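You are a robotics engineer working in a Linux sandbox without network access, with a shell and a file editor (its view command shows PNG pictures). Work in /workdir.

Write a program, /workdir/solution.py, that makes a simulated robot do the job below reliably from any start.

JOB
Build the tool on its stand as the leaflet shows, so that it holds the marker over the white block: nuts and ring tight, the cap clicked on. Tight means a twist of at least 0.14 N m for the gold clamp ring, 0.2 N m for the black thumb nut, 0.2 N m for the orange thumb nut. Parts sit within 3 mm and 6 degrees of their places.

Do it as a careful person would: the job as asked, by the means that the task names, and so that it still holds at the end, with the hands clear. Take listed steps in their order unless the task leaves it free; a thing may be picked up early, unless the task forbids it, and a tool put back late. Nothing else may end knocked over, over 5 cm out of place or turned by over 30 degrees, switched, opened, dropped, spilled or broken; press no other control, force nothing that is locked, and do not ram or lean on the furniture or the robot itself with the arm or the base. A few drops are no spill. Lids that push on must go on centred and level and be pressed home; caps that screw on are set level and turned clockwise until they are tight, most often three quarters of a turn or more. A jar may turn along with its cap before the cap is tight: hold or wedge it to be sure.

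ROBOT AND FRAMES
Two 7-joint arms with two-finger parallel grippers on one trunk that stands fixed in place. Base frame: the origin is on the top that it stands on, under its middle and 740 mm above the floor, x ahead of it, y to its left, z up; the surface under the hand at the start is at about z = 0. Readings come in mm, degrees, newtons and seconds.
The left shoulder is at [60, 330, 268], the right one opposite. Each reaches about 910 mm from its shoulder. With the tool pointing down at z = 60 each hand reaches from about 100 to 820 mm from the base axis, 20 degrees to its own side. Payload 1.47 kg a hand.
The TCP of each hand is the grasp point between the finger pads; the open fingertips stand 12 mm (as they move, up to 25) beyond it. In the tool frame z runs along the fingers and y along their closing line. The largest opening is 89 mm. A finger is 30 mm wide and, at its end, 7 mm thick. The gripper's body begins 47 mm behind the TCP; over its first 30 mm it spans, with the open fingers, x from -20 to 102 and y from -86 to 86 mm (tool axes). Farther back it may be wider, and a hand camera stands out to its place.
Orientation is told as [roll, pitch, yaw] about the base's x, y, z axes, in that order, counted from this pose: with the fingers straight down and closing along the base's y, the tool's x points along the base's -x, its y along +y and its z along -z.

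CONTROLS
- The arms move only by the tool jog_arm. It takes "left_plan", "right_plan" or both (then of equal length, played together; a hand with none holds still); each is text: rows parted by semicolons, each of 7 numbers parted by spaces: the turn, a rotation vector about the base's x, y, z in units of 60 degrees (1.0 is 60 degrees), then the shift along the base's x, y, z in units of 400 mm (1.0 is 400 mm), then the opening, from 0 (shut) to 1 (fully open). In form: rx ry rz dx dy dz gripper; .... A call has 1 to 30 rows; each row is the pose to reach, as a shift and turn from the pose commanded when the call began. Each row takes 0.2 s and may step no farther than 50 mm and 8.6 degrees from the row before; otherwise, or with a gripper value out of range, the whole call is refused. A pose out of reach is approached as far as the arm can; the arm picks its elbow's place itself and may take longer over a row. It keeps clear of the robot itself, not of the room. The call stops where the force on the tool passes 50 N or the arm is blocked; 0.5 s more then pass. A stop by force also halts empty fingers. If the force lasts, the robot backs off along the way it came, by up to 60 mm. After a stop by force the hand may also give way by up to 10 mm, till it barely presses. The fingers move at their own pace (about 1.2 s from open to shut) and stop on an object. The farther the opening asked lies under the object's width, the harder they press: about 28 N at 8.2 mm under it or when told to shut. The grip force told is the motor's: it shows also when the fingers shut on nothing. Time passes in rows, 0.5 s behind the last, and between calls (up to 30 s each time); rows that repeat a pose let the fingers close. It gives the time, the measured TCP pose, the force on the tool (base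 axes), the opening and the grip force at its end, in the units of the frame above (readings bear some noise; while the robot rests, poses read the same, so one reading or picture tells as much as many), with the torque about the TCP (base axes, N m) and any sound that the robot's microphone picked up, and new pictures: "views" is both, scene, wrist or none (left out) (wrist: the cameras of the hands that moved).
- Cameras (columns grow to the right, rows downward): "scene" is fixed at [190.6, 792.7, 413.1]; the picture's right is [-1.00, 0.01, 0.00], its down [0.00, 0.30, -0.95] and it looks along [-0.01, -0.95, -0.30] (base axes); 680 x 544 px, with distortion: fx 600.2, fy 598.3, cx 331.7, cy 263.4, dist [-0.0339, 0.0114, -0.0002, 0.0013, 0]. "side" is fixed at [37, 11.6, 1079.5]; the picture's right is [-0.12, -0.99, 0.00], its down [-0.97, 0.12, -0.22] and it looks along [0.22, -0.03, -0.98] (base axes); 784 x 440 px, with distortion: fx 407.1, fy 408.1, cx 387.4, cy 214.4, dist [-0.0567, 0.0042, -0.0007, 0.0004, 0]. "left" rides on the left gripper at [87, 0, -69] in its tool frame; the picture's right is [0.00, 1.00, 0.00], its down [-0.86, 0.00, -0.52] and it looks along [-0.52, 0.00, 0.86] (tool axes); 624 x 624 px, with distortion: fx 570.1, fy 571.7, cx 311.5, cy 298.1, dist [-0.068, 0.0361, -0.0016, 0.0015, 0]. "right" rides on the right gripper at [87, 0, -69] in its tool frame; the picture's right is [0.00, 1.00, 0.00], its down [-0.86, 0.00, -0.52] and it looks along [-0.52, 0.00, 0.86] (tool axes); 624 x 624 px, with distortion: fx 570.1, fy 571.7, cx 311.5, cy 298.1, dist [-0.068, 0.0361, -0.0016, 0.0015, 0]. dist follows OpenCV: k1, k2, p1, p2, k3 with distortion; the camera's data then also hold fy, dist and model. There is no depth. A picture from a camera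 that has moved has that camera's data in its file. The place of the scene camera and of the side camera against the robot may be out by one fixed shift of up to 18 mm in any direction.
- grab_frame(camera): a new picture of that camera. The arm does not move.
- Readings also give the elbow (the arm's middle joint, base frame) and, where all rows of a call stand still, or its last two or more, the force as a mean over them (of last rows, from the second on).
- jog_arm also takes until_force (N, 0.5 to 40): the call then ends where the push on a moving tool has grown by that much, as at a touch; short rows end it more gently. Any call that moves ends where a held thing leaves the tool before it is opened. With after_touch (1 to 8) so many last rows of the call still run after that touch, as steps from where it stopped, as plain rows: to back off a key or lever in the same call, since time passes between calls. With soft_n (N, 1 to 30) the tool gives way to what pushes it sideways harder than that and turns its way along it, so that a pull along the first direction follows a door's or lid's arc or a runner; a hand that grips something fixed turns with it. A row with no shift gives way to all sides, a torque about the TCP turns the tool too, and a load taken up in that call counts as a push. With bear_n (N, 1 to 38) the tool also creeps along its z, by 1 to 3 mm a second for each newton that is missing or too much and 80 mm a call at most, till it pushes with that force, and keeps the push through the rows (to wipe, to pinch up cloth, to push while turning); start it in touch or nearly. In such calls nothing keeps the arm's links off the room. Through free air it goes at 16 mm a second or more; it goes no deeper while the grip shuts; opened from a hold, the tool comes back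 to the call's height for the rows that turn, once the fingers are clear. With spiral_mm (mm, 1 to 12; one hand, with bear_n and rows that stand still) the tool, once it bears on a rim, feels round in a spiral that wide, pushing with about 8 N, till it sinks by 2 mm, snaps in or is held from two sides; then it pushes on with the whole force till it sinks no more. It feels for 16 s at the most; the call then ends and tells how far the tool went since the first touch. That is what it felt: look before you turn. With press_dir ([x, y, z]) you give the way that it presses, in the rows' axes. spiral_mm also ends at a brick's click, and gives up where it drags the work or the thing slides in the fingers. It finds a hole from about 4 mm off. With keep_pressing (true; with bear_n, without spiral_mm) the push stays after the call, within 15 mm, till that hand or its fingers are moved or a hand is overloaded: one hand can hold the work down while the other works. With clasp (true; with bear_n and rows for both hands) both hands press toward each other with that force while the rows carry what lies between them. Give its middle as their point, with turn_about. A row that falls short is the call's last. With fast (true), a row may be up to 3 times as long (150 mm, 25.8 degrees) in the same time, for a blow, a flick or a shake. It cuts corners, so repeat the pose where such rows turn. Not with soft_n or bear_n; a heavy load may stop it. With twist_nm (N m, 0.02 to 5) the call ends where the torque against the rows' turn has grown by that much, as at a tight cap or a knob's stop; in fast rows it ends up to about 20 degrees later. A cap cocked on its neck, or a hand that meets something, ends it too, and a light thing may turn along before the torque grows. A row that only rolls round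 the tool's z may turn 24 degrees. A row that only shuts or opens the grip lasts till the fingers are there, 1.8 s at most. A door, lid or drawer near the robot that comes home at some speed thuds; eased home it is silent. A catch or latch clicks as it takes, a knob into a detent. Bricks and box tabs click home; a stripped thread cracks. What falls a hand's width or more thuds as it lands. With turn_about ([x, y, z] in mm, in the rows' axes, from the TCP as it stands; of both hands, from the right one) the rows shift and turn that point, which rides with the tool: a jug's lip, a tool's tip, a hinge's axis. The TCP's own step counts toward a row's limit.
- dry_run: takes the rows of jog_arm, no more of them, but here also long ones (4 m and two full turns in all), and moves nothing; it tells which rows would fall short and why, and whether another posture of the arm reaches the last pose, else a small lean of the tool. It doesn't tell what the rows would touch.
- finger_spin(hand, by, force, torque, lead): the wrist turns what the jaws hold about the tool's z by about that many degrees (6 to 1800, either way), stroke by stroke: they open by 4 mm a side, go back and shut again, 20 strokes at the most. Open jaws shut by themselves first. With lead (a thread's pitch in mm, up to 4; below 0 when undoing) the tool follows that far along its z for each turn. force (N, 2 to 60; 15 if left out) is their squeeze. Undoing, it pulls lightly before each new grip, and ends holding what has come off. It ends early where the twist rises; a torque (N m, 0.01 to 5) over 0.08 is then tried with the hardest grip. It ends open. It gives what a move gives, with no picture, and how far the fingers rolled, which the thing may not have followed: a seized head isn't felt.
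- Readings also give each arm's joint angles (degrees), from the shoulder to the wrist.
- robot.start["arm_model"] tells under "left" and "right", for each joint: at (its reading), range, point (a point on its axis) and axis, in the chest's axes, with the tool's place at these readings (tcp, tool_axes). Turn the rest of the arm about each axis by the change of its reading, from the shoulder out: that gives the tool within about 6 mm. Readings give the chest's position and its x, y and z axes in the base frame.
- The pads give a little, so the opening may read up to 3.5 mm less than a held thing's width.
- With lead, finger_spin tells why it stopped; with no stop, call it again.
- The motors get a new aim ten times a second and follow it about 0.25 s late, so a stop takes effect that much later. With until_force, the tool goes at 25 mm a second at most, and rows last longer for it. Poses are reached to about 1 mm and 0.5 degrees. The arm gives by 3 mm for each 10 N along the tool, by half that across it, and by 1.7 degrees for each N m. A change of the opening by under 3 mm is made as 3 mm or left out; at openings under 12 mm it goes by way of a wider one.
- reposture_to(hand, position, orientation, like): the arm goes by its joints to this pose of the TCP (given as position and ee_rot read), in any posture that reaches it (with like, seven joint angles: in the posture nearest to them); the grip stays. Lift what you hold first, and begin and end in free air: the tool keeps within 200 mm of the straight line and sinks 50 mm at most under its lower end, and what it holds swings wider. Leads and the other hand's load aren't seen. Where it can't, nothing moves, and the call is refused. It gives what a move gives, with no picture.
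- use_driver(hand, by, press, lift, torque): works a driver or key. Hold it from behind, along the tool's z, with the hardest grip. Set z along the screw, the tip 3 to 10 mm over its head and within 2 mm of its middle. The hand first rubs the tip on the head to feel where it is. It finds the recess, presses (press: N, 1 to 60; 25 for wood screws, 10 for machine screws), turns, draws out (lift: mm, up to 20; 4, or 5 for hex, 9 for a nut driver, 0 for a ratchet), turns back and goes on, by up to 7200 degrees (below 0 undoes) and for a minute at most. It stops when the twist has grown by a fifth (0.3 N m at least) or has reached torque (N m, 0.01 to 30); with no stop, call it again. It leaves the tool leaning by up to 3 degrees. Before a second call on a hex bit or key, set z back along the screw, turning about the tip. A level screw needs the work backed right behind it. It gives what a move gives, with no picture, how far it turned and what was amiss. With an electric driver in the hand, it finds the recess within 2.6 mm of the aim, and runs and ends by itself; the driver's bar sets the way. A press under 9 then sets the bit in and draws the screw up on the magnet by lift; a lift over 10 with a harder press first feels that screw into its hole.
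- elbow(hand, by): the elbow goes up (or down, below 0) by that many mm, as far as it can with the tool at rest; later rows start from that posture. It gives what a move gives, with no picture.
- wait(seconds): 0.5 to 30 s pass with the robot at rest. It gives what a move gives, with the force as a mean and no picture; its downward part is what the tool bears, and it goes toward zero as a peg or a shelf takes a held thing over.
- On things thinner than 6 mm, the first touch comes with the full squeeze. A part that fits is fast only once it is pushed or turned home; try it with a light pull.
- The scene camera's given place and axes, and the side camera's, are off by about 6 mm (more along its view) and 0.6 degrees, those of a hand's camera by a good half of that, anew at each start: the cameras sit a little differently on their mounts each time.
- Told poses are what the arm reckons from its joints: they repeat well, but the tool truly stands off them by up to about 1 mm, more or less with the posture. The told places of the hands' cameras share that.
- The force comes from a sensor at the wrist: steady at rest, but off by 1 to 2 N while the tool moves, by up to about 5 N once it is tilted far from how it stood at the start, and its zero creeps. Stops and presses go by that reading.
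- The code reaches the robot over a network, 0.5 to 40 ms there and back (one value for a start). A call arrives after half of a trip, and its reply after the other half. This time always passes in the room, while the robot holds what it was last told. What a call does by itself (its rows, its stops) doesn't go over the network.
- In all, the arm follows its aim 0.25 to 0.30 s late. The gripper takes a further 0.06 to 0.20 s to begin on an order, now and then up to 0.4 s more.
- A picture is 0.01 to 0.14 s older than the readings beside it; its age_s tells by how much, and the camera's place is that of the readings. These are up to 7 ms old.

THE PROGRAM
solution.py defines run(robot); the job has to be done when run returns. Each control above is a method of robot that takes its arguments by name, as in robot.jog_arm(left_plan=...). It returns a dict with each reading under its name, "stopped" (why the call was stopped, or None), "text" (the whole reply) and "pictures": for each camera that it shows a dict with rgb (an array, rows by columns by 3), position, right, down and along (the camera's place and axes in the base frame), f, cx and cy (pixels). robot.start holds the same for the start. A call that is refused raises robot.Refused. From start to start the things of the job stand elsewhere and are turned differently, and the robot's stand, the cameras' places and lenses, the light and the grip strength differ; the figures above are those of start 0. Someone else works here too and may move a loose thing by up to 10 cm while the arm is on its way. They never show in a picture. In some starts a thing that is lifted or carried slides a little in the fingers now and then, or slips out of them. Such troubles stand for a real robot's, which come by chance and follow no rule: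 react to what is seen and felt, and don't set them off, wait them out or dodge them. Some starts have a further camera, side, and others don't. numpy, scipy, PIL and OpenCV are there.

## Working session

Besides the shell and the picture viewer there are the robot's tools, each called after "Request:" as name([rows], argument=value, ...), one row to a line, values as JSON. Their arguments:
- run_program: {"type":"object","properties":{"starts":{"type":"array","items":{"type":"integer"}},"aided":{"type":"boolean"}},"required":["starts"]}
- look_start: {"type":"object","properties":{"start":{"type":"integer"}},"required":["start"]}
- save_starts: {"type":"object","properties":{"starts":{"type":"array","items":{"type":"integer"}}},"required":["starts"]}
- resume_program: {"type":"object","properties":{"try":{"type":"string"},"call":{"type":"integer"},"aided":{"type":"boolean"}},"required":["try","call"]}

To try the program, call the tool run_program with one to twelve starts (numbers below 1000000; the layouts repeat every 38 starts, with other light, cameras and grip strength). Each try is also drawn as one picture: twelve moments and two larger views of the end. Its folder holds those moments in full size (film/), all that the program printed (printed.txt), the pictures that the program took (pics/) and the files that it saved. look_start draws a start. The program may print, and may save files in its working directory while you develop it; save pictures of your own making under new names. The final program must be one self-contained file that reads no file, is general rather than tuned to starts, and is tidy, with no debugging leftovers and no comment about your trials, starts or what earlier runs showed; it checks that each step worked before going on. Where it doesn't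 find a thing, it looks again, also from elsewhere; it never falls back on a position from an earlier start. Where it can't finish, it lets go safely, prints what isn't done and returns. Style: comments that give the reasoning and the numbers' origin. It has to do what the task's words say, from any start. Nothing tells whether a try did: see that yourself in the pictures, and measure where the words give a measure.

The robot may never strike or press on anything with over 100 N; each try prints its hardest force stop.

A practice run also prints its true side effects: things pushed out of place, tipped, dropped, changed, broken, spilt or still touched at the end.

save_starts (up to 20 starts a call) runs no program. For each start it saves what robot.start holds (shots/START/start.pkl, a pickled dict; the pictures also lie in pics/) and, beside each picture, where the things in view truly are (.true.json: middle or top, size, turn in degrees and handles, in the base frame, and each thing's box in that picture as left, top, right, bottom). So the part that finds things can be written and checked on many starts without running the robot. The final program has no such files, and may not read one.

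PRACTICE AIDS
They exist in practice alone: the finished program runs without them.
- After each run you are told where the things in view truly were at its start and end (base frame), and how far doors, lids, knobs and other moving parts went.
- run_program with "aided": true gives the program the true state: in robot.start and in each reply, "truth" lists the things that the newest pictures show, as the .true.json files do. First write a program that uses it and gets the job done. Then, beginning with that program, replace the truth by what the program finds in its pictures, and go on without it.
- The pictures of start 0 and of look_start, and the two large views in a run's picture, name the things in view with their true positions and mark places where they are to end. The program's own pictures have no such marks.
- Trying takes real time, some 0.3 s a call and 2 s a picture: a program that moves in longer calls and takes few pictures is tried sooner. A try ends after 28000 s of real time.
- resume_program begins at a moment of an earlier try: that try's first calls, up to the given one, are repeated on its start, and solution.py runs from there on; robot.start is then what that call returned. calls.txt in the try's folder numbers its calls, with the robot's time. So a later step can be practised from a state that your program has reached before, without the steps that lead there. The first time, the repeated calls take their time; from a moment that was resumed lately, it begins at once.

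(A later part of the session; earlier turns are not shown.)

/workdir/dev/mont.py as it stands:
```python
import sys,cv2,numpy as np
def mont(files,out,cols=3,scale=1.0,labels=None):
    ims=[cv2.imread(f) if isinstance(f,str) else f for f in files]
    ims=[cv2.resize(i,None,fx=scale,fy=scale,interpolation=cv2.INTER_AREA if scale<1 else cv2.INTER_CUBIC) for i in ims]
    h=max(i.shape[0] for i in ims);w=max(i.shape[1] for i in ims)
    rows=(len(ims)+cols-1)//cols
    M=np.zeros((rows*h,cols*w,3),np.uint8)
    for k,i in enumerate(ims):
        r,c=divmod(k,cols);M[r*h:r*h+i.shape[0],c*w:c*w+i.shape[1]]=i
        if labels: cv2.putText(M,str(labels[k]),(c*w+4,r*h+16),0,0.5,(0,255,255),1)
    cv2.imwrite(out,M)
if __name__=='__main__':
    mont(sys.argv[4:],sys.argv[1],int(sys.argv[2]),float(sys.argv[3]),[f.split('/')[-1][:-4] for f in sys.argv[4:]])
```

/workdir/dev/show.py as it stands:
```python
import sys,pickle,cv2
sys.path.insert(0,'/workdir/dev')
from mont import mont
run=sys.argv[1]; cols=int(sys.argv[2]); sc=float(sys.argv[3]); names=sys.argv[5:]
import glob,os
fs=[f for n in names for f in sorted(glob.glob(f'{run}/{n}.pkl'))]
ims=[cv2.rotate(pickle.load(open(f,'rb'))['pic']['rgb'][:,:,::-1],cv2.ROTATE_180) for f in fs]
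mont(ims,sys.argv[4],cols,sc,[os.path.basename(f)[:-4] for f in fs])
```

View /workdir/view/a.png

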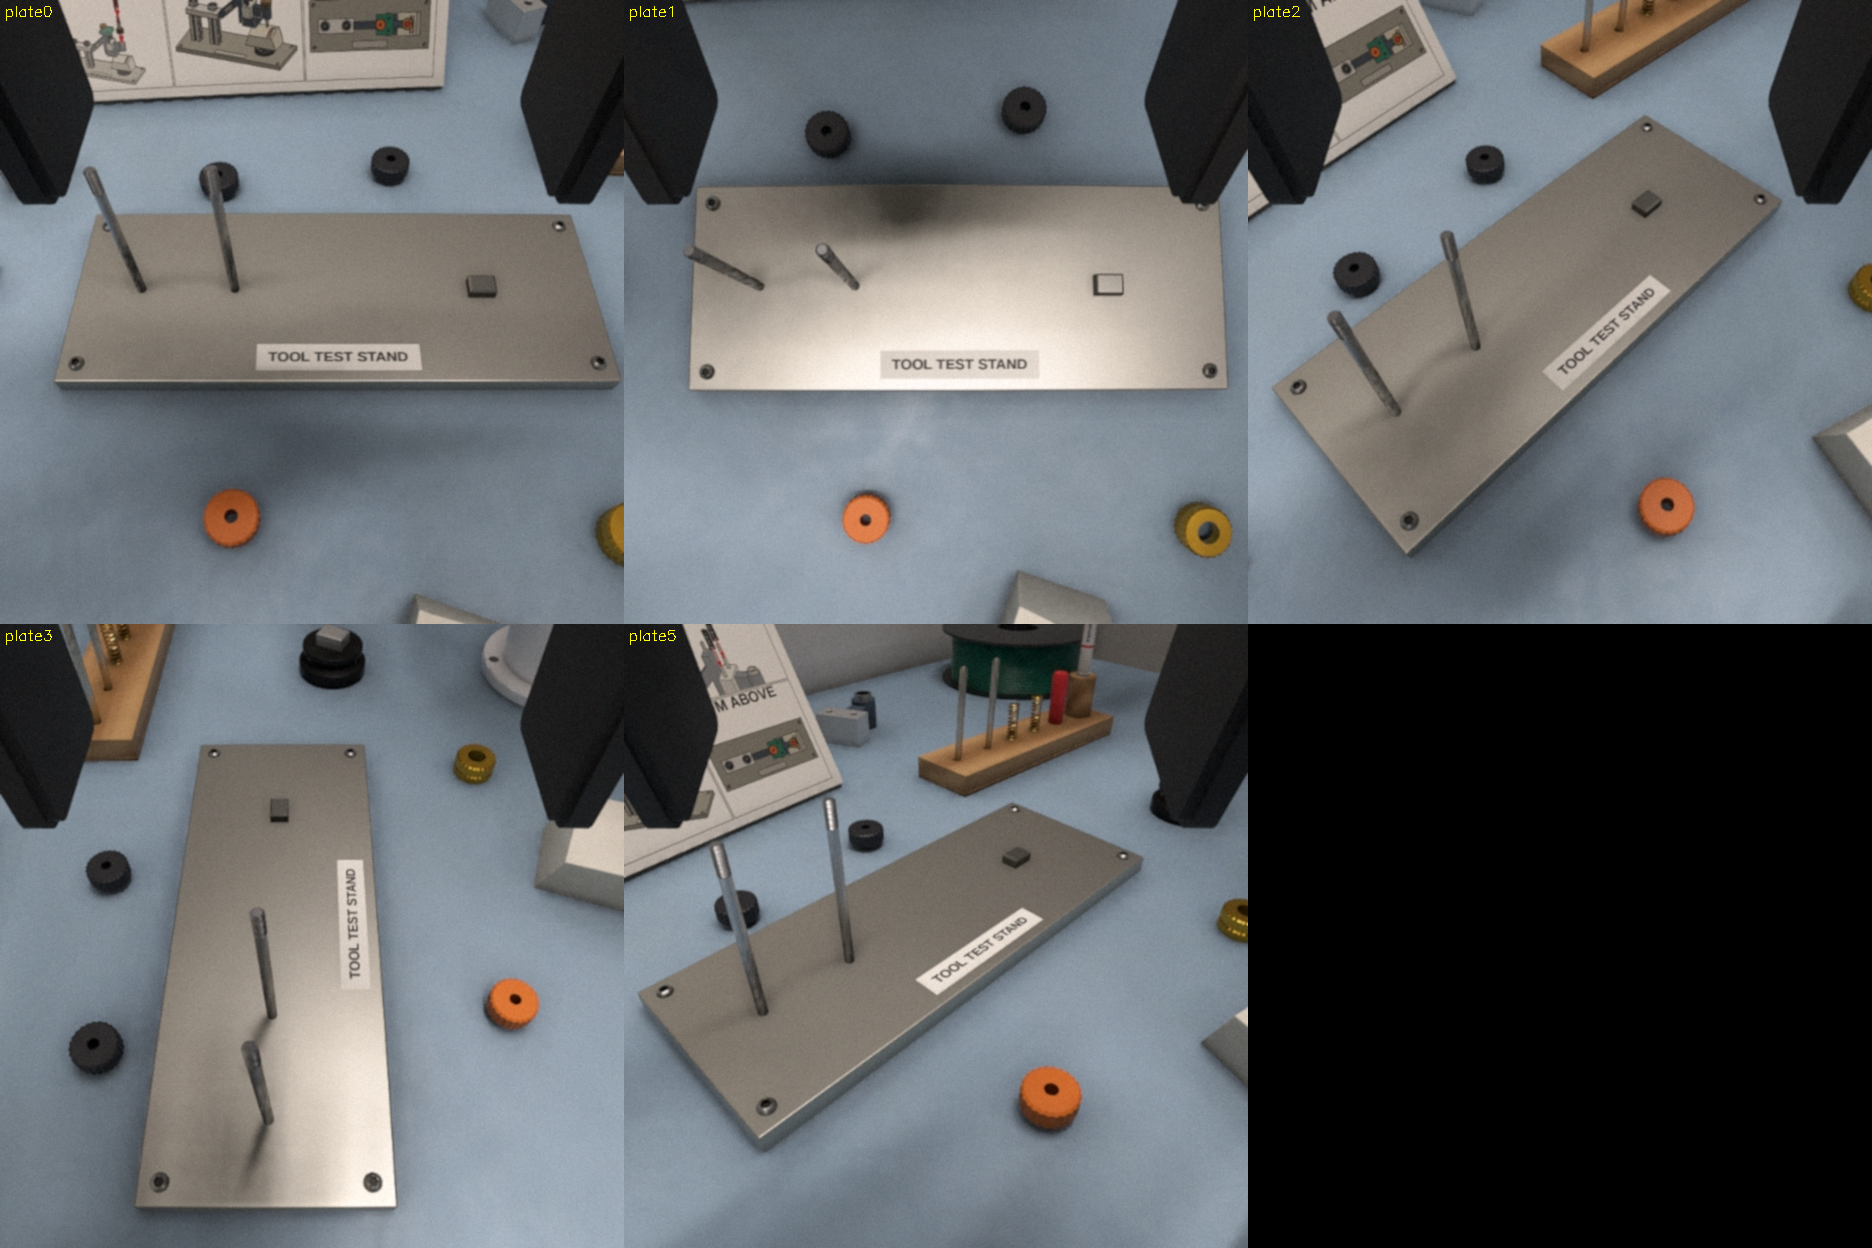

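View /workdir/view/b.png

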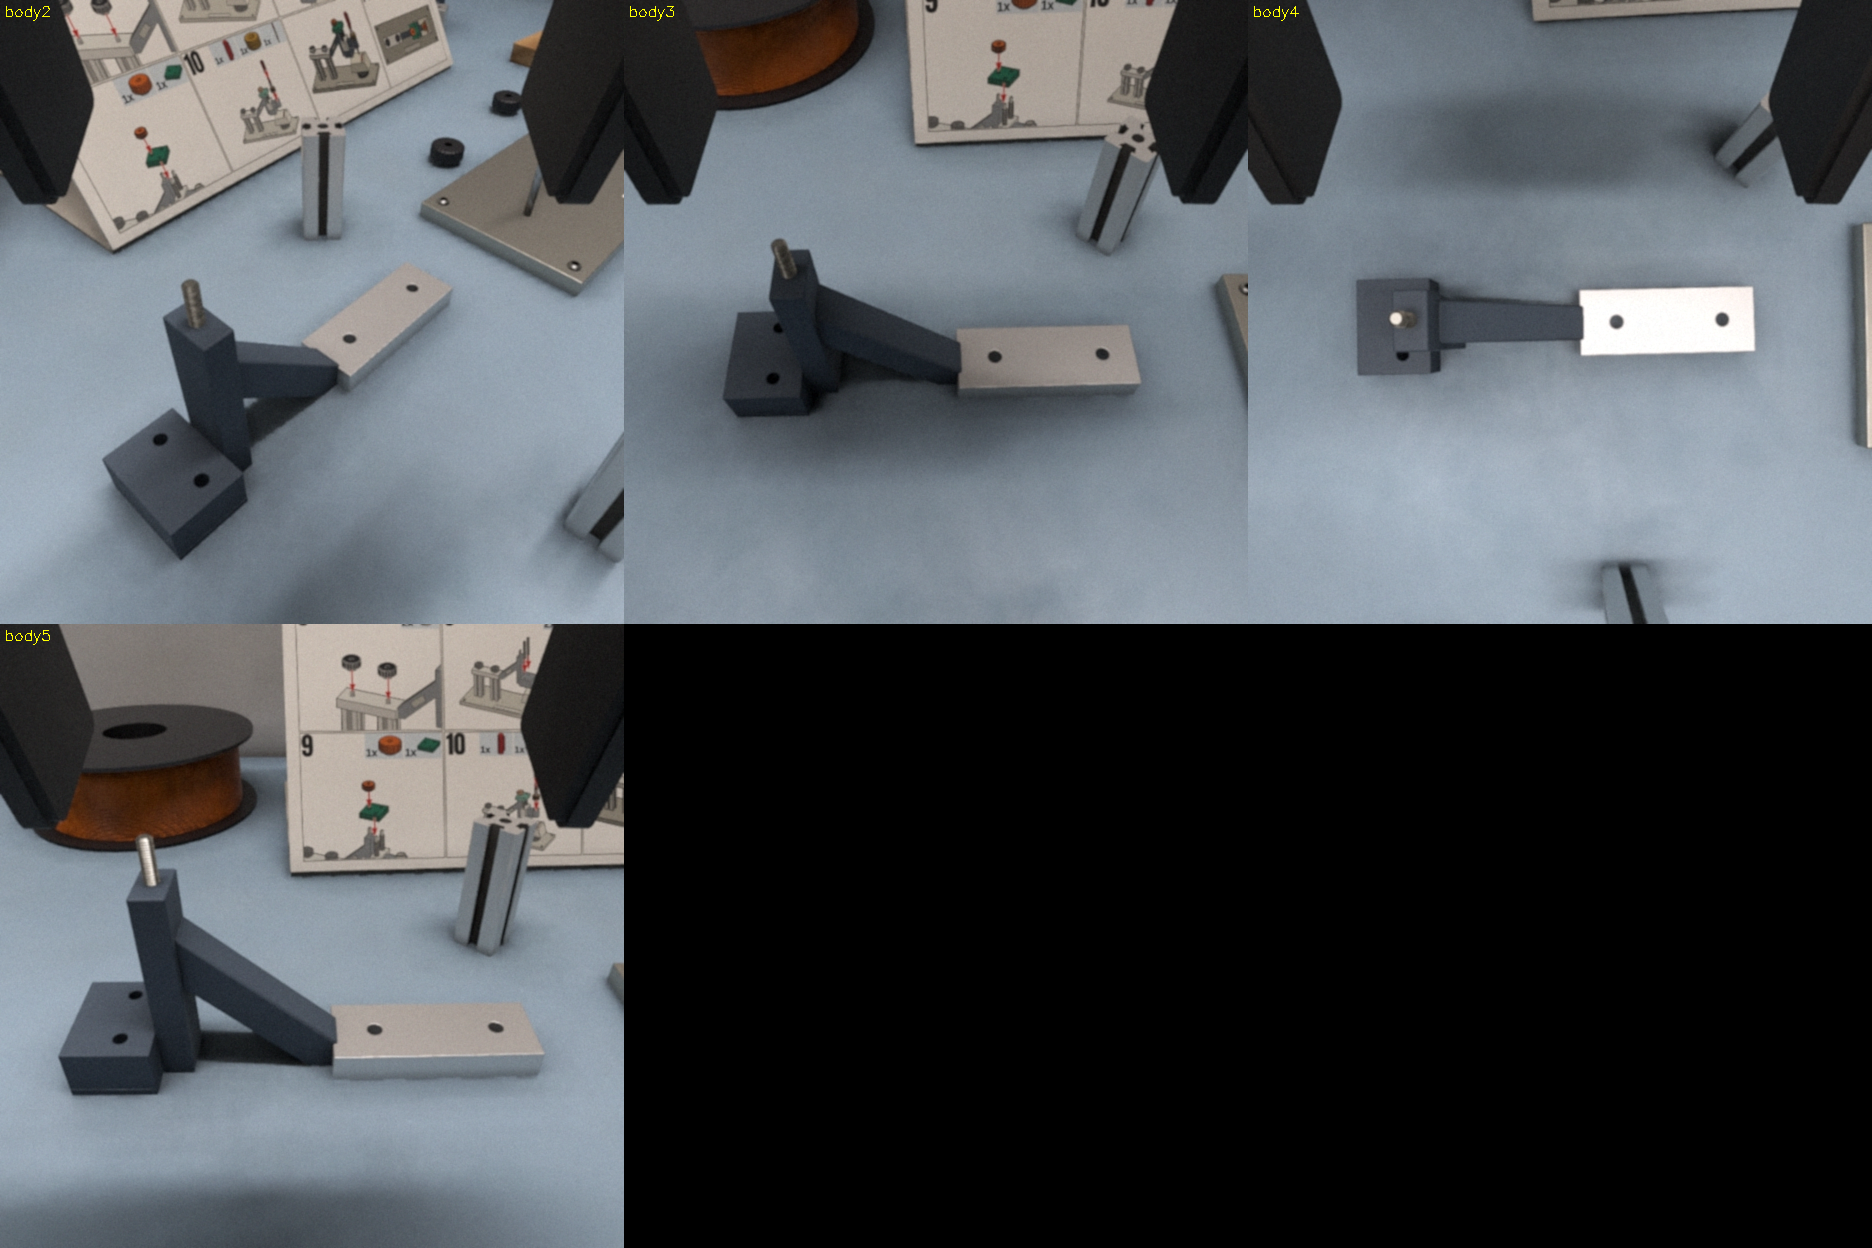

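```bash
cd /workdir; python3 dev/show.py runs/004_start0 3 1 view/a.png 'post*' 'nut*' 'onut*' 'stud*'; python3 dev/show.py runs/004_start0 3 1 view/b.png 'block*' 'ring*' 'mount*' 'green*'; python3 dev/show.py runs/004_start0 3 1 view/c.png 'carr*' 'rack*' 'rods*' 'mark*'
```

```text
(no output)
```

View /workdir/view/a.png

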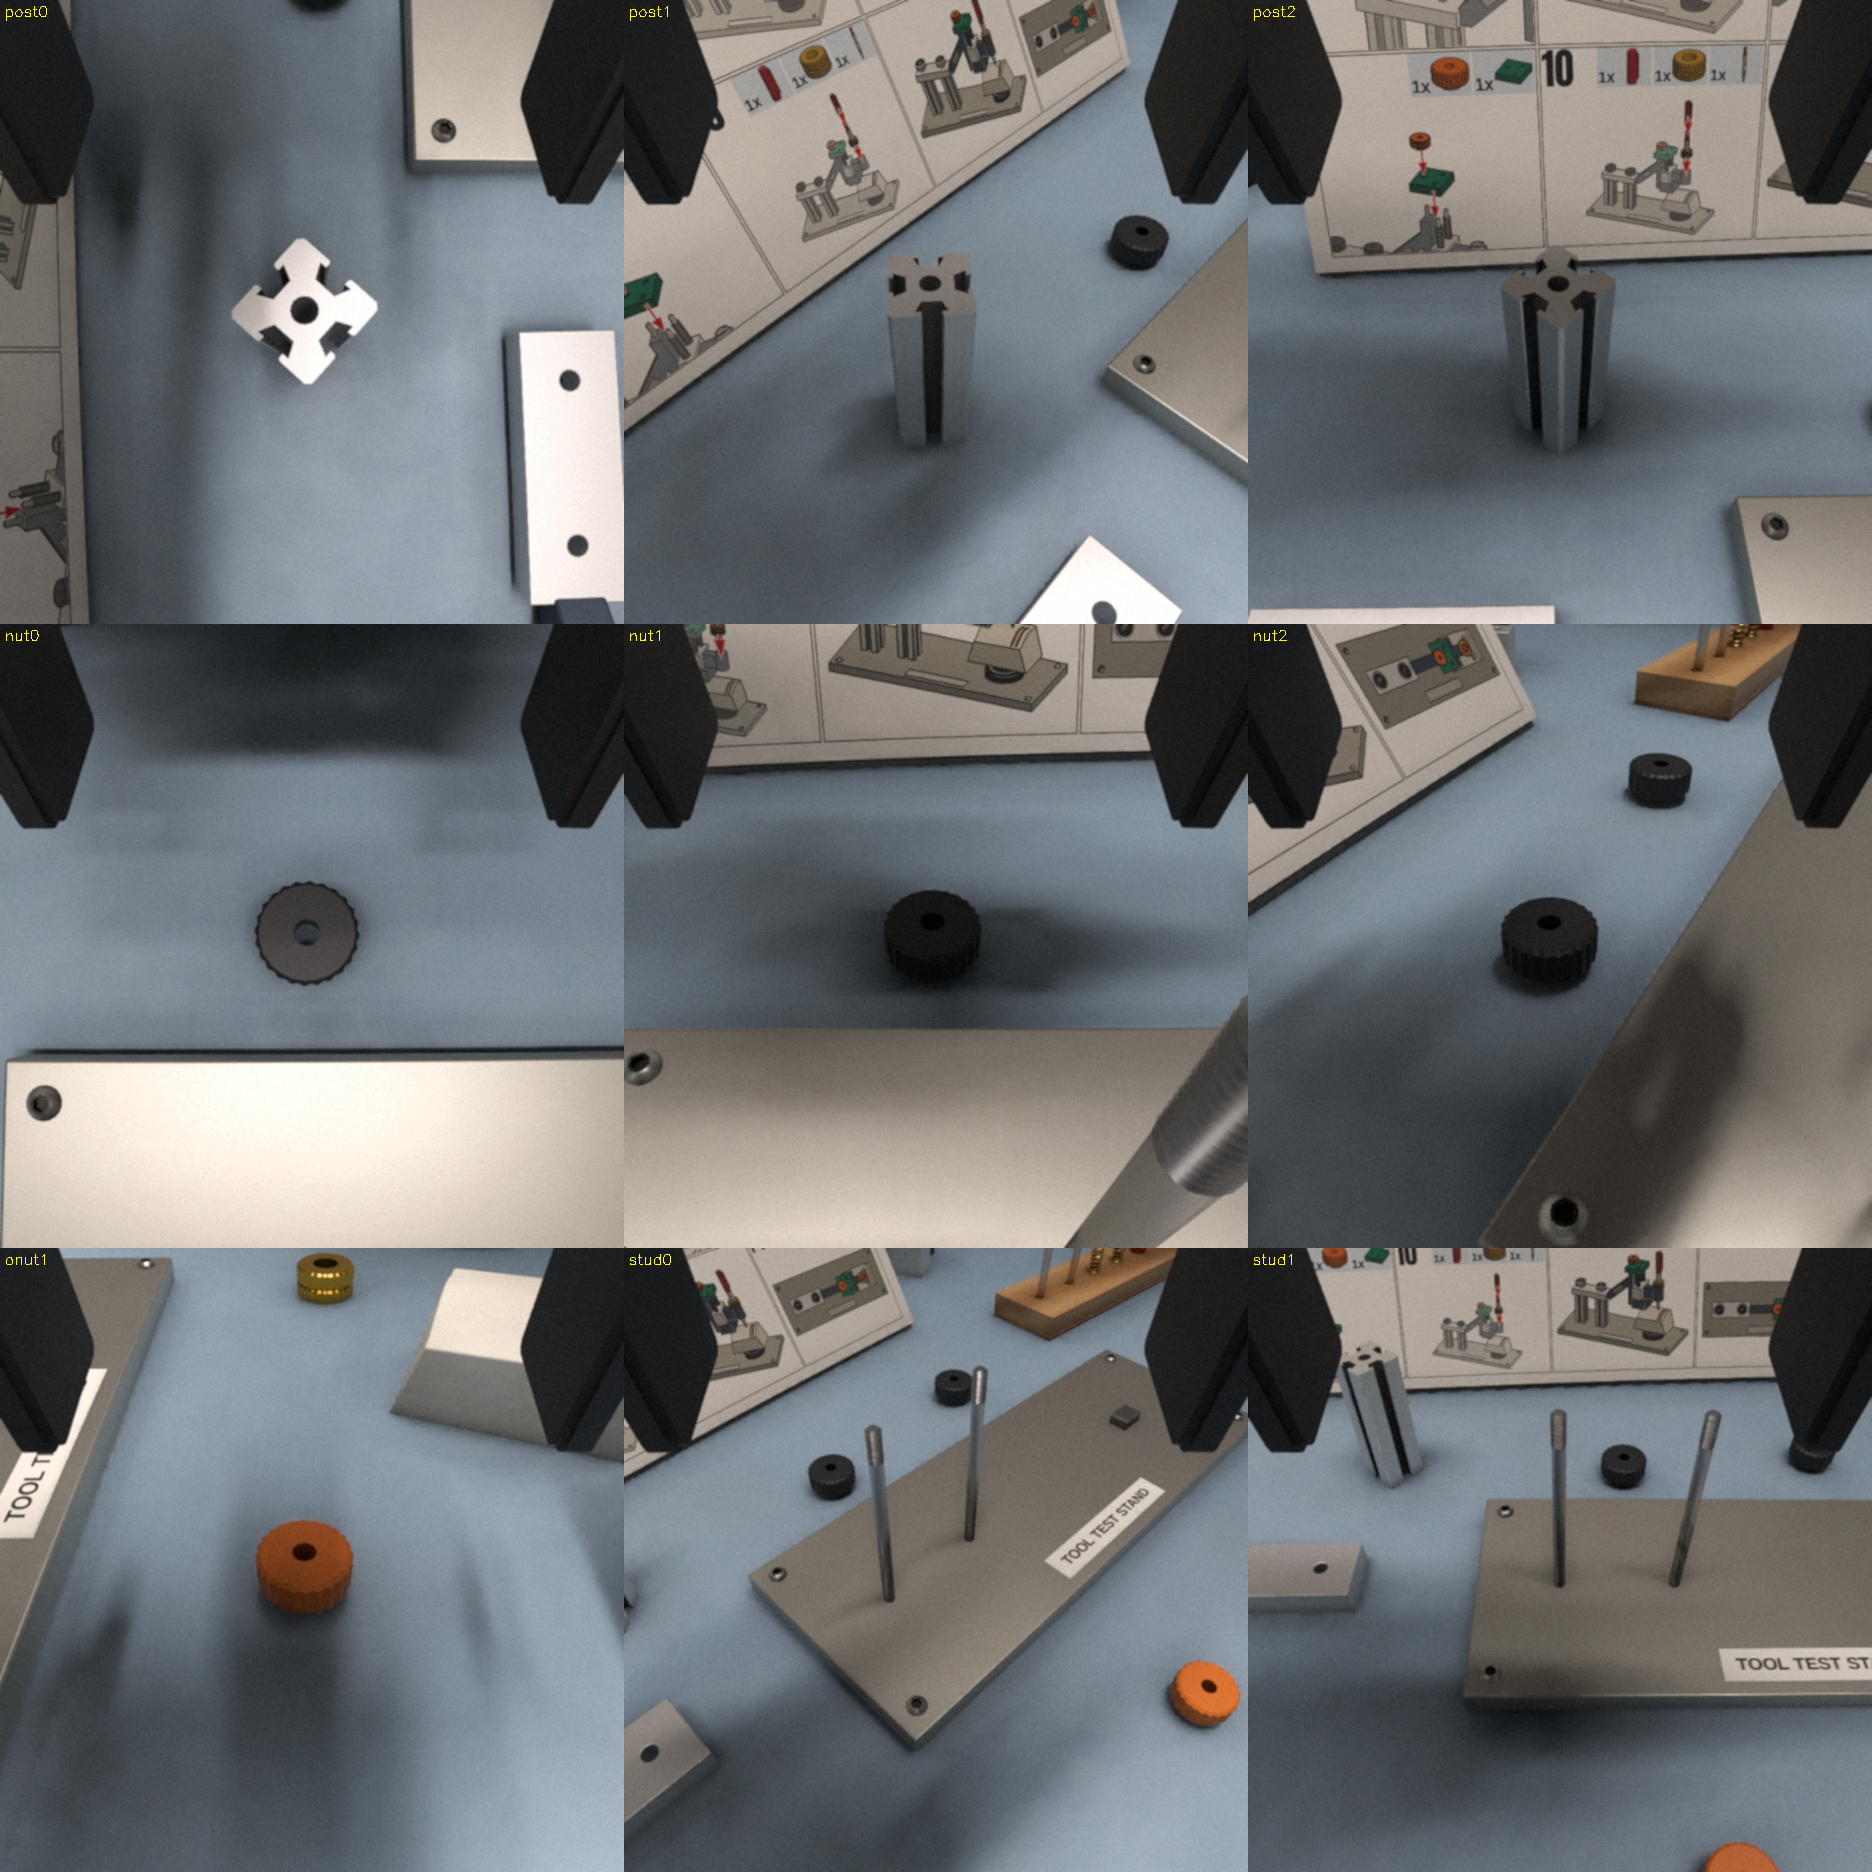

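View /workdir/view/b.png

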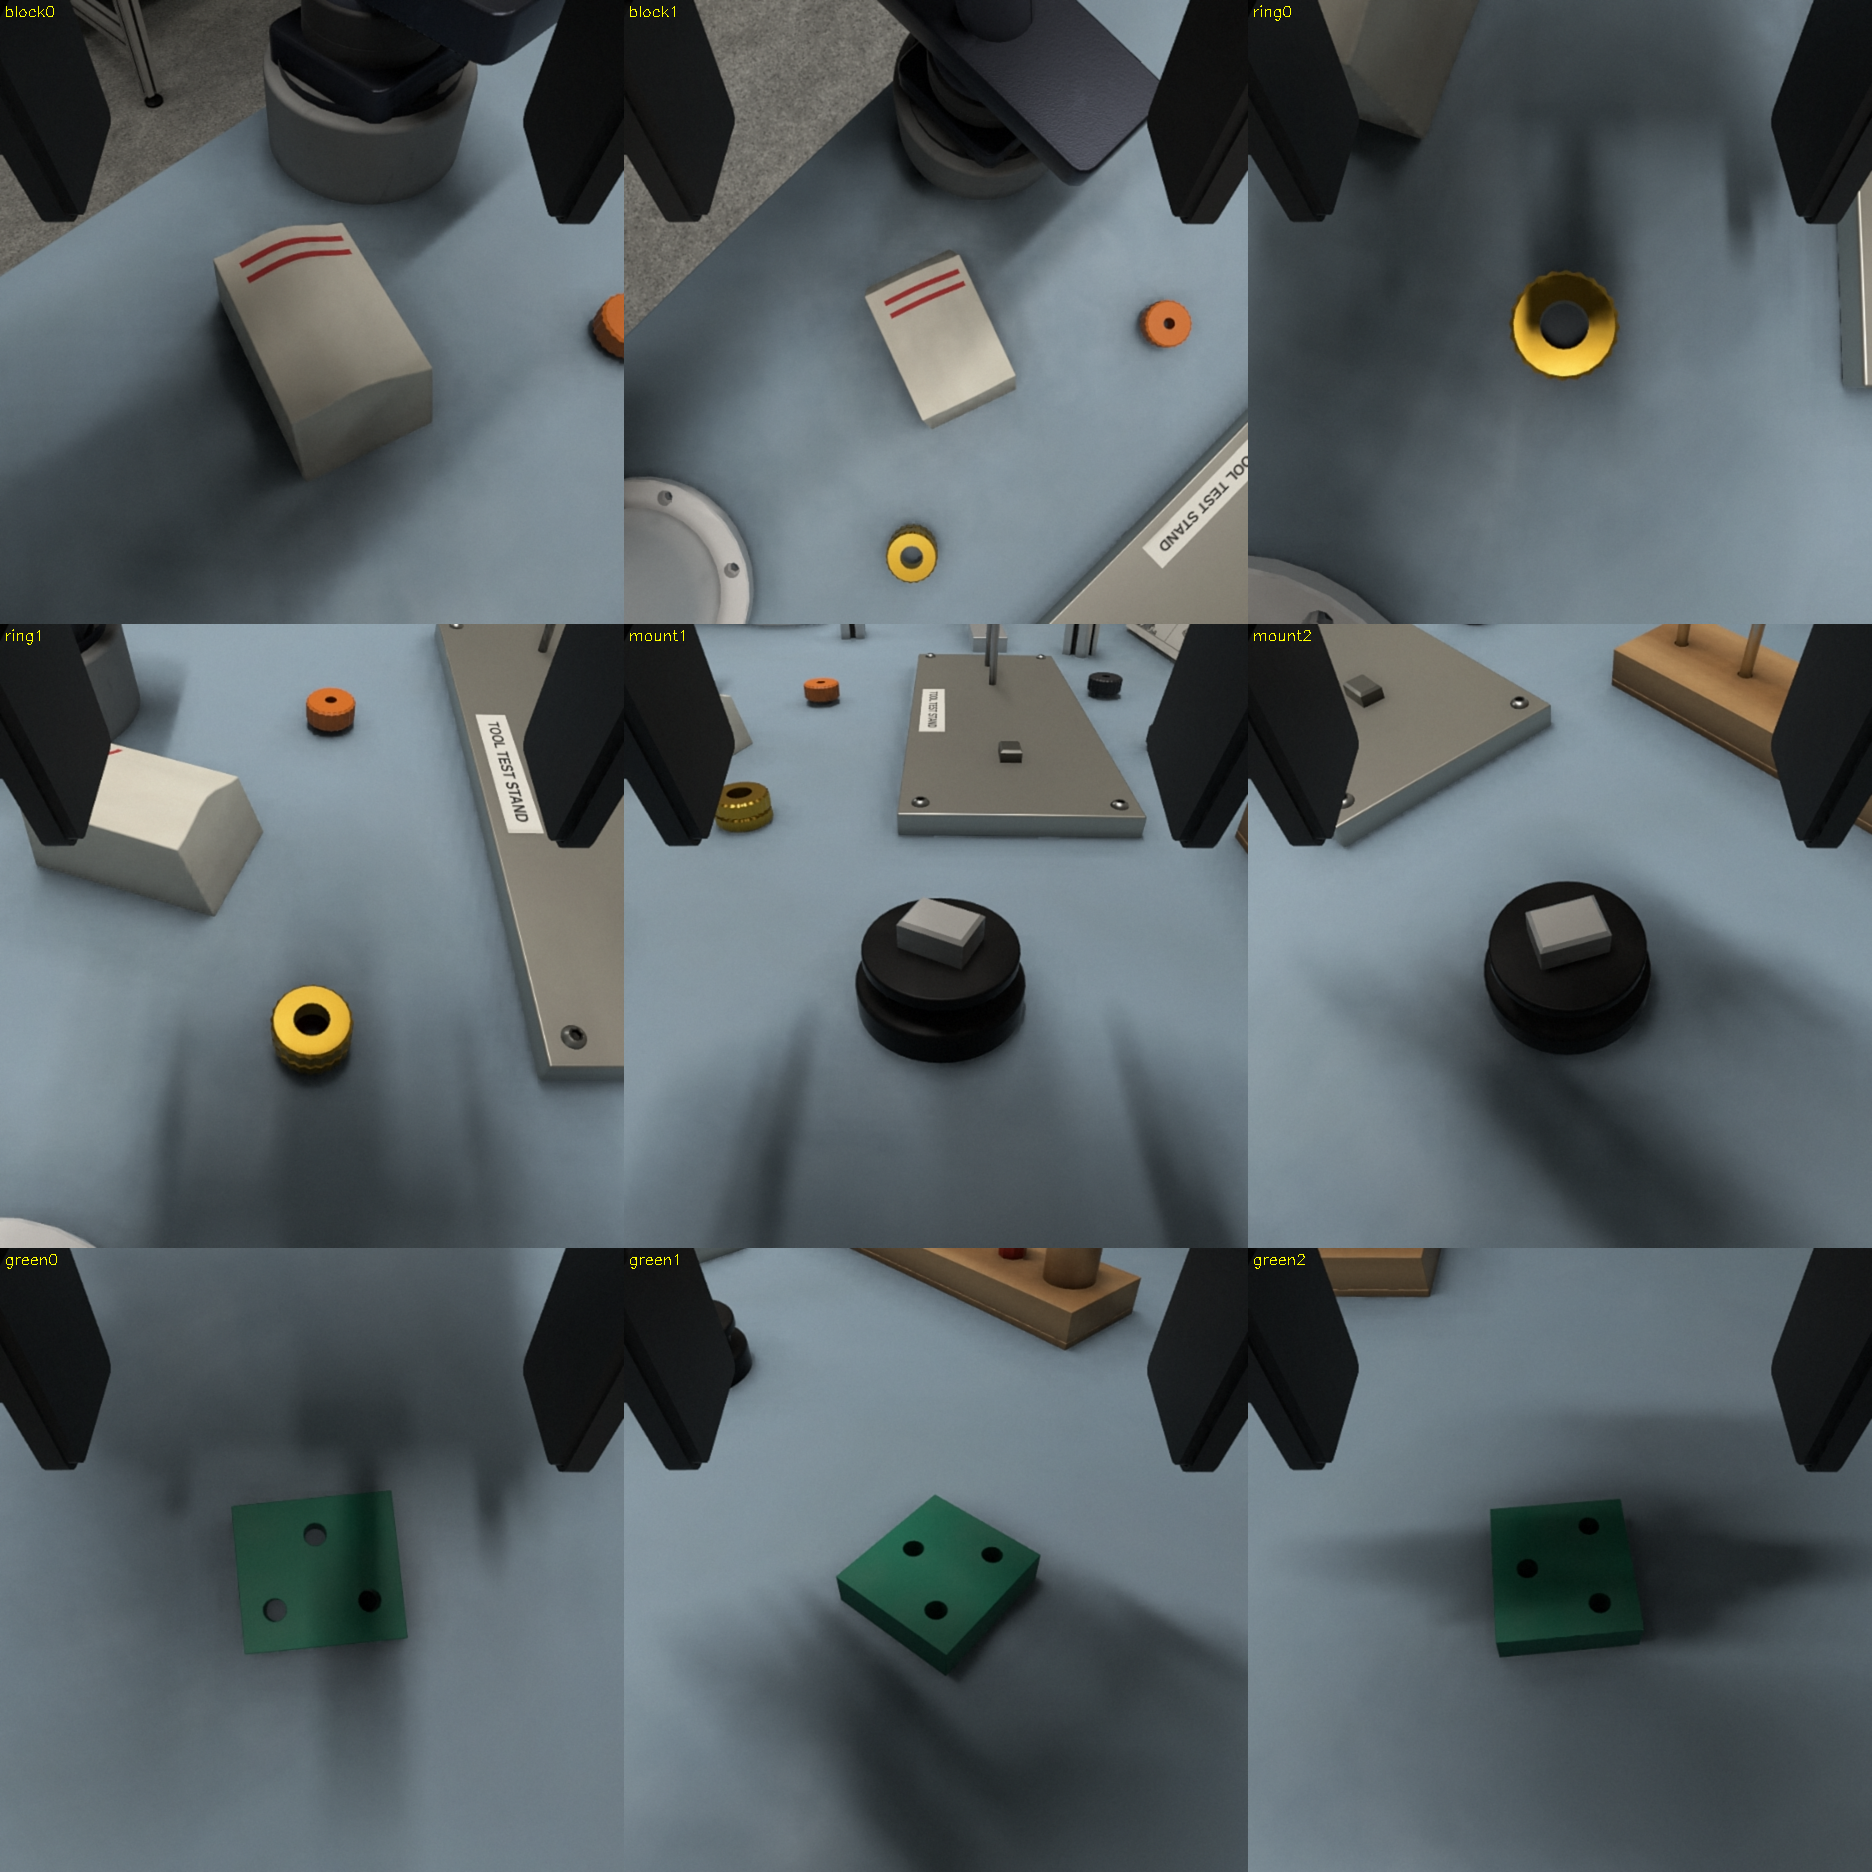

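View /workdir/view/c.png

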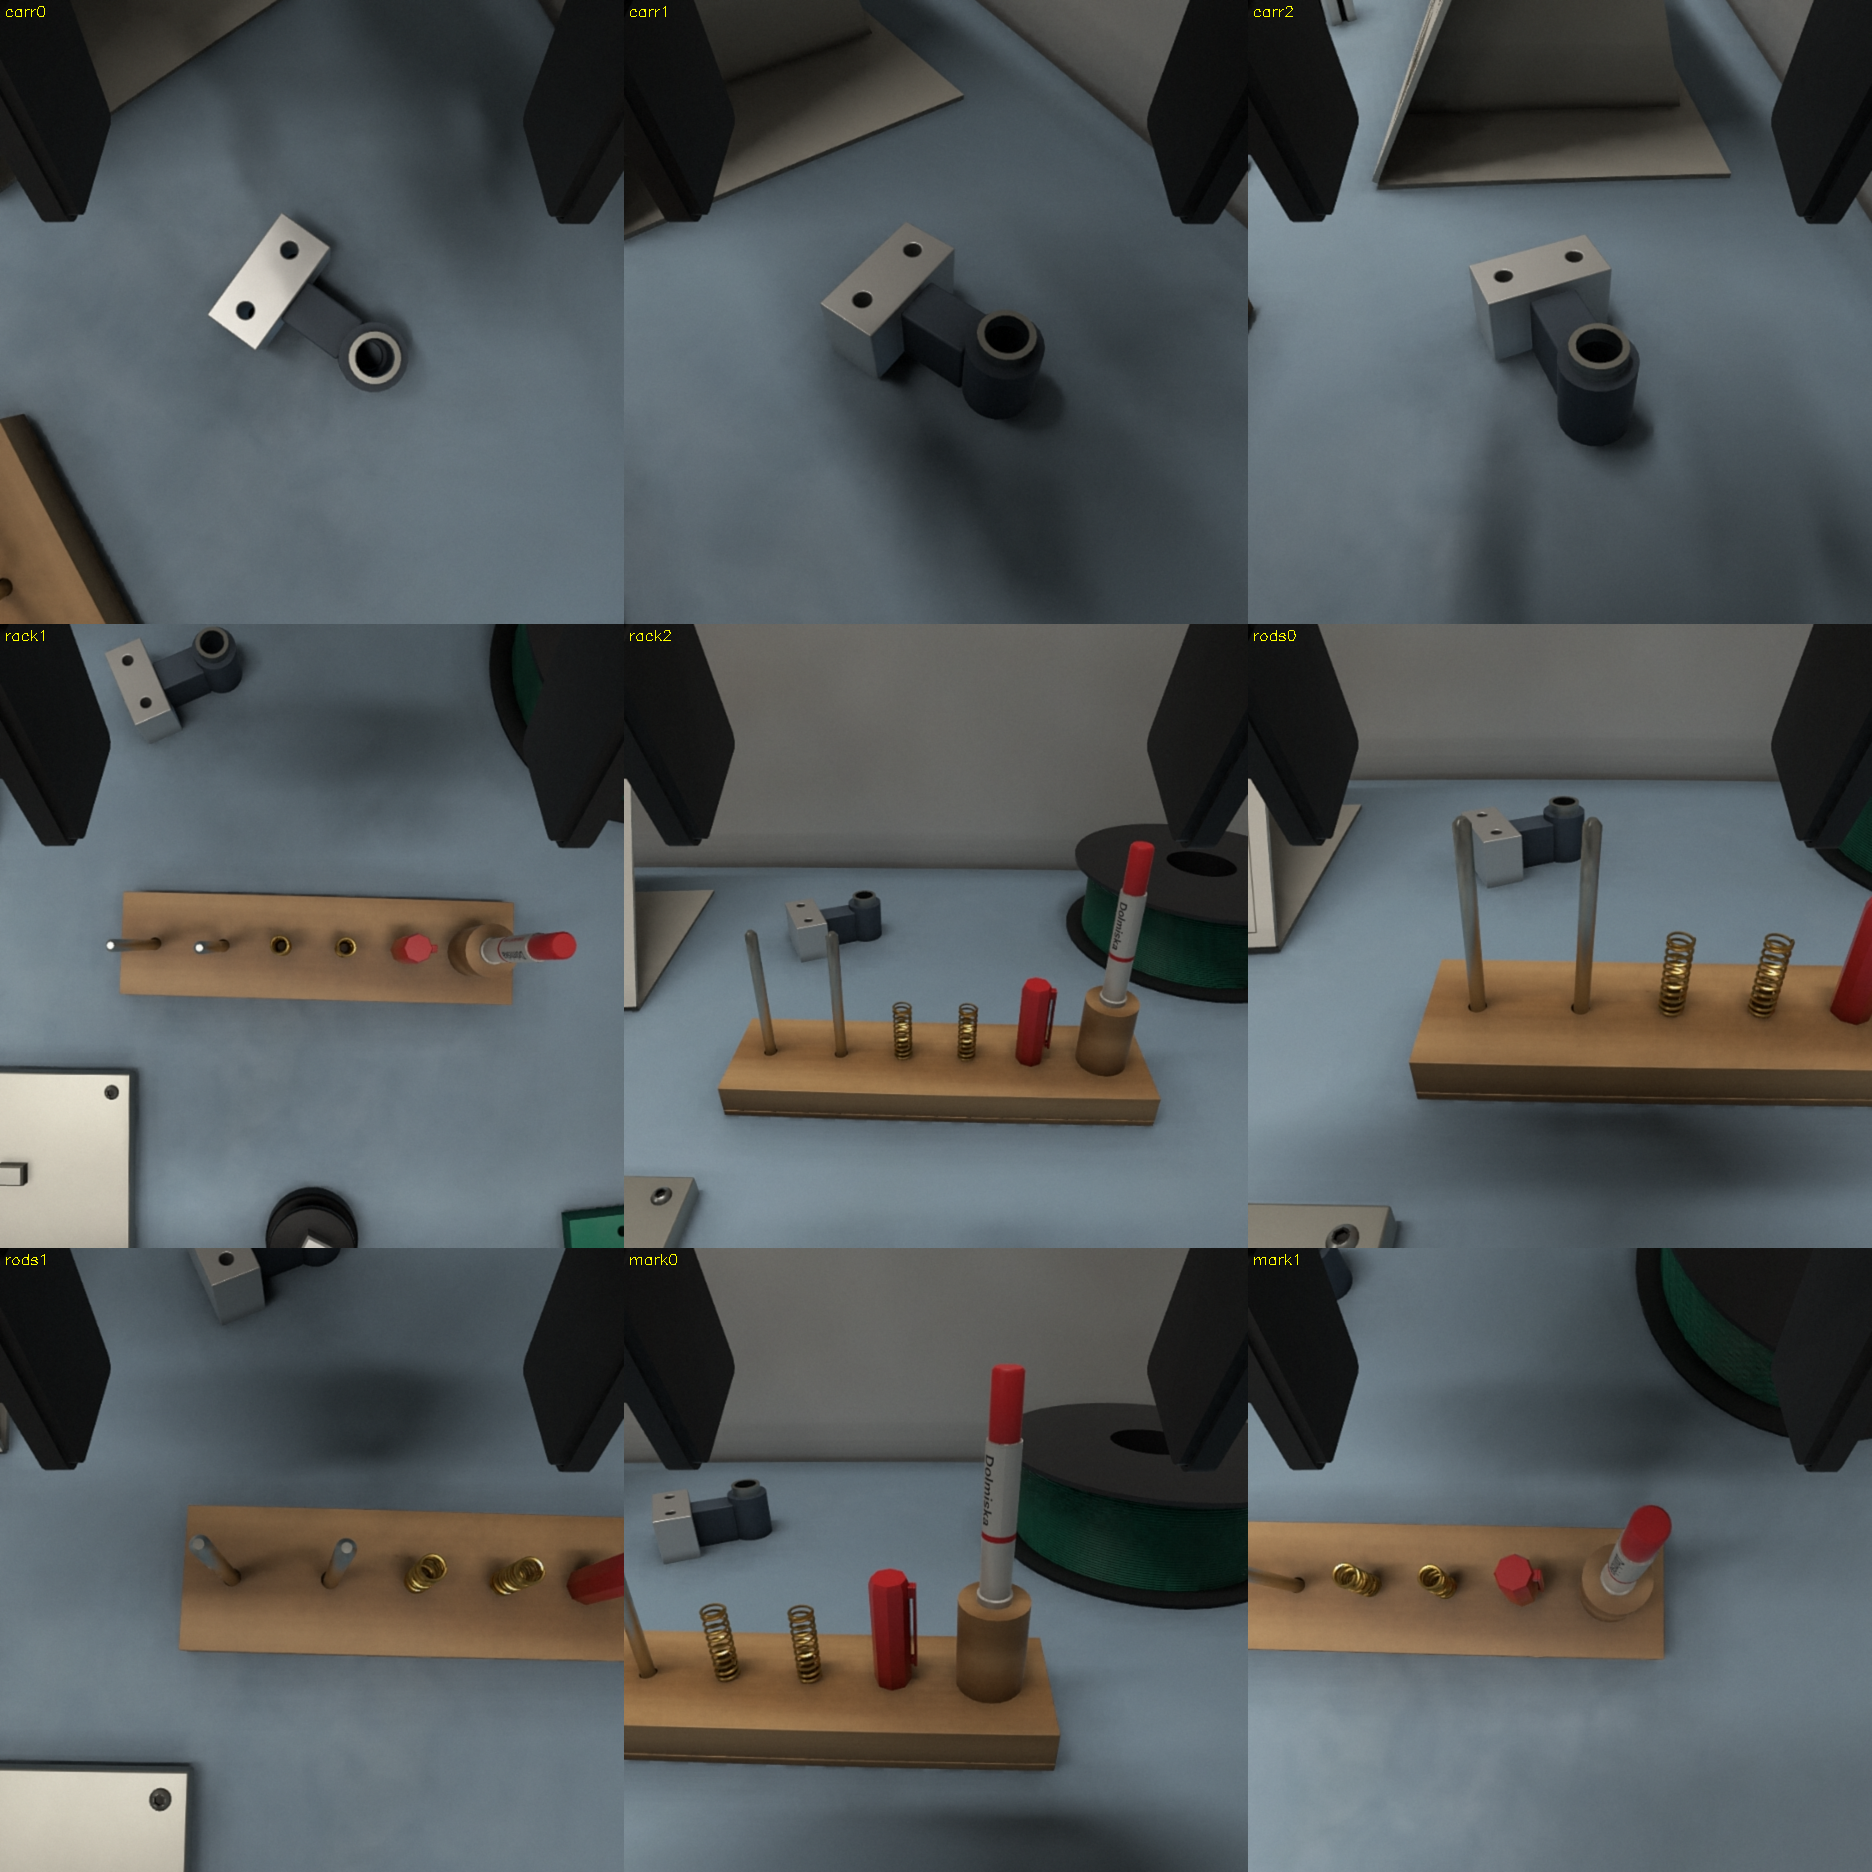

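```bash
cd /workdir; python3 - <<'E'
import json,glob,pickle,collections
import numpy as np
S=collections.defaultdict(collections.Counter)
for i in range(38):
    T={}
    for c in ['side','scene','left','right']:
        for t in json.load(open(f'shots/{i}/pics/000_{c}.true.json'))['things']:
            T[(t['name'],tuple(t['centre']))]=t
    for t in T.values(): S[t['name']][(tuple(t['size']),tuple(t['foot_top_z']),t['tilt'])]+=1
    s=pickle.load(open(f'shots/{i}/start.pkl','rb'))
    p=s['pictures']
    if i<14: print(i,[(c,p[c]['rgb'].shape[:2],p[c]['f'],p[c]['cx'],p[c]['cy'],p[c]['dist'][0]) for c in('left','right')],p['scene']['position'],s['arm_model']['left']['point'][0])
for k,v in S.items(): print(k,dict(v))
import sys;sys.path.insert(0,'dev')
from mont import mont
import cv2
mont([cv2.rotate(cv2.imread(f'shots/{i}/pics/000_{c}.png'),cv2.ROTATE_180) for i in range(1,16) for c in ('left','right')],'view/a.png',6,0.5,[i for i in range(1,16) for c in 'ab'])
E
```

```text
0 [('left', (624, 624), 570.1, 311.5, 298.1, np.float64(-0.068)), ('right', (624, 624), 570.1, 311.5, 298.1, np.float64(-0.068))] [190.6 792.7 413.1] [60.0, 330.0, 0.0]
1 [('left', (624, 624), 570.1, 311.5, 298.1, np.float64(-0.068)), ('right', (624, 624), 570.1, 311.5, 298.1, np.float64(-0.068))] [179.1 988.2 448.7] [60.0, 330.0, 0.0]
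2 [('left', (624, 624), 570.1, 311.5, 298.1, np.float64(-0.068)), ('right', (624, 624), 570.1, 311.5, 298.1, np.float64(-0.068))] [ 308.5 1118.2  390.3] [60.0, 330.0, 0.0]
3 [('left', (624, 624), 570.1, 311.5, 298.1, np.float64(-0.068)), ('right', (624, 624), 570.1, 311.5, 298.1, np.float64(-0.068))] [296.3 879.3 506.4] [60.0, 330.0, 0.0]
4 [('left', (624, 624), 570.1, 311.5, 298.1, np.float64(-0.068)), ('right', (624, 624), 570.1, 311.5, 298.1, np.float64(-0.068))] [ 117.4 1020.6  576.7] [60.0, 330.0, 0.0]
5 [('left', (624, 624), 570.1, 311.5, 298.1, np.float64(-0.068)), ('right', (624, 624), 570.1, 311.5, 298.1, np.float64(-0.068))] [285.3 720.3 425.9] [60.0, 330.0, 0.0]
6 [('left', (624, 624), 570.1, 311.5, 298.1, np.float64(-0.068)), ('right', (624, 624), 570.1, 311.5, 298.1, np.float64(-0.068))] [-161.9 1356.7  495.6] [60.0, 330.0, 0.0]
7 [('left', (624, 624), 570.1, 311.5, 298.1, np.float64(-0.068)), ('right', (624, 624), 570.1, 311.5, 298.1, np.float64(-0.068))] [ 101.7 1161.1  430.3] [60.0, 330.0, 0.0]
8 [('left', (624, 624), 570.1, 311.5, 298.1, np.float64(-0.068)), ('right', (624, 624), 570.1, 311.5, 298.1, np.float64(-0.068))] [ 417.1 1219.7  489.6] [60.0, 330.0, 0.0]
9 [('left', (624, 624), 570.1, 311.5, 298.1, np.float64(-0.068)), ('right', (624, 624), 570.1, 311.5, 298.1, np.float64(-0.068))] [499.9 971.2 575.7] [60.0, 330.0, 0.0]
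10 [('left', (624, 624), 570.1, 311.5, 298.1, np.float64(-0.068)), ('right', (624, 624), 570.1, 311.5, 298.1, np.float64(-0.068))] [594.  511.8 385.3] [60.0, 330.0, 0.0]
11 [('left', (624, 624), 570.1, 311.5, 298.1, np.float64(-0.068)), ('right', (624, 624), 570.1, 311.5, 298.1, np.float64(-0.068))] [-23.9 795.7 567.8] [60.0, 330.0, 0.0]
12 [('left', (624, 624), 570.1, 311.5, 298.1, np.float64(-0.068)), ('right', (624, 624), 570.1, 311.5, 298.1, np.float64(-0.068))] [101.3 851.  571.4] [60.0, 330.0, 0.0]
13 [('left', (624, 624), 570.1, 311.5, 298.1, np.float64(-0.068)), ('right', (624, 624), 570.1, 311.5, 298.1, np.float64(-0.068))] [ -79.6 1333.9  653.2] [60.0, 330.0, 0.0]
block mount {((56.0, 56.0, 34.0), (0.0, 34.0), 0): 38}
white sample block {((90.0, 54.0, 43.0), (0.0, 43.0), 0): 38}
profile post {((25.0, 25.0, 75.0), (0.0, 75.0), 0): 76}
tool body {((203.0, 48.0, 108.0), (0.0, 108.0), 0): 38}
guide rod {((6.0, 6.0, 95.0), (4.0, 99.0), 3): 76}
coil spring {((11.0, 11.0, 34.0), (20.0, 54.0), 0): 76}
marker carriage {((73.0, 48.0, 36.0), (0.0, 36.0), 0): 38}
green spring plate {((44.0, 48.0, 12.0), (0.0, 12.0), 0): 38}
tracing marker {((14.0, 14.0, 122.0), (23.0, 145.0), 0): 38}
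black thumb nut {((26.0, 26.0, 15.0), (0.0, 15.0), 0): 76}
orange thumb nut {((26.0, 26.0, 15.0), (0.0, 15.0), 0): 37}
gold clamp ring {((28.0, 28.0, 15.0), (0.0, 15.0), 0): 38}
red pen cap {((18.0, 15.0, 49.0), (20.0, 69.0), 0): 1}
```

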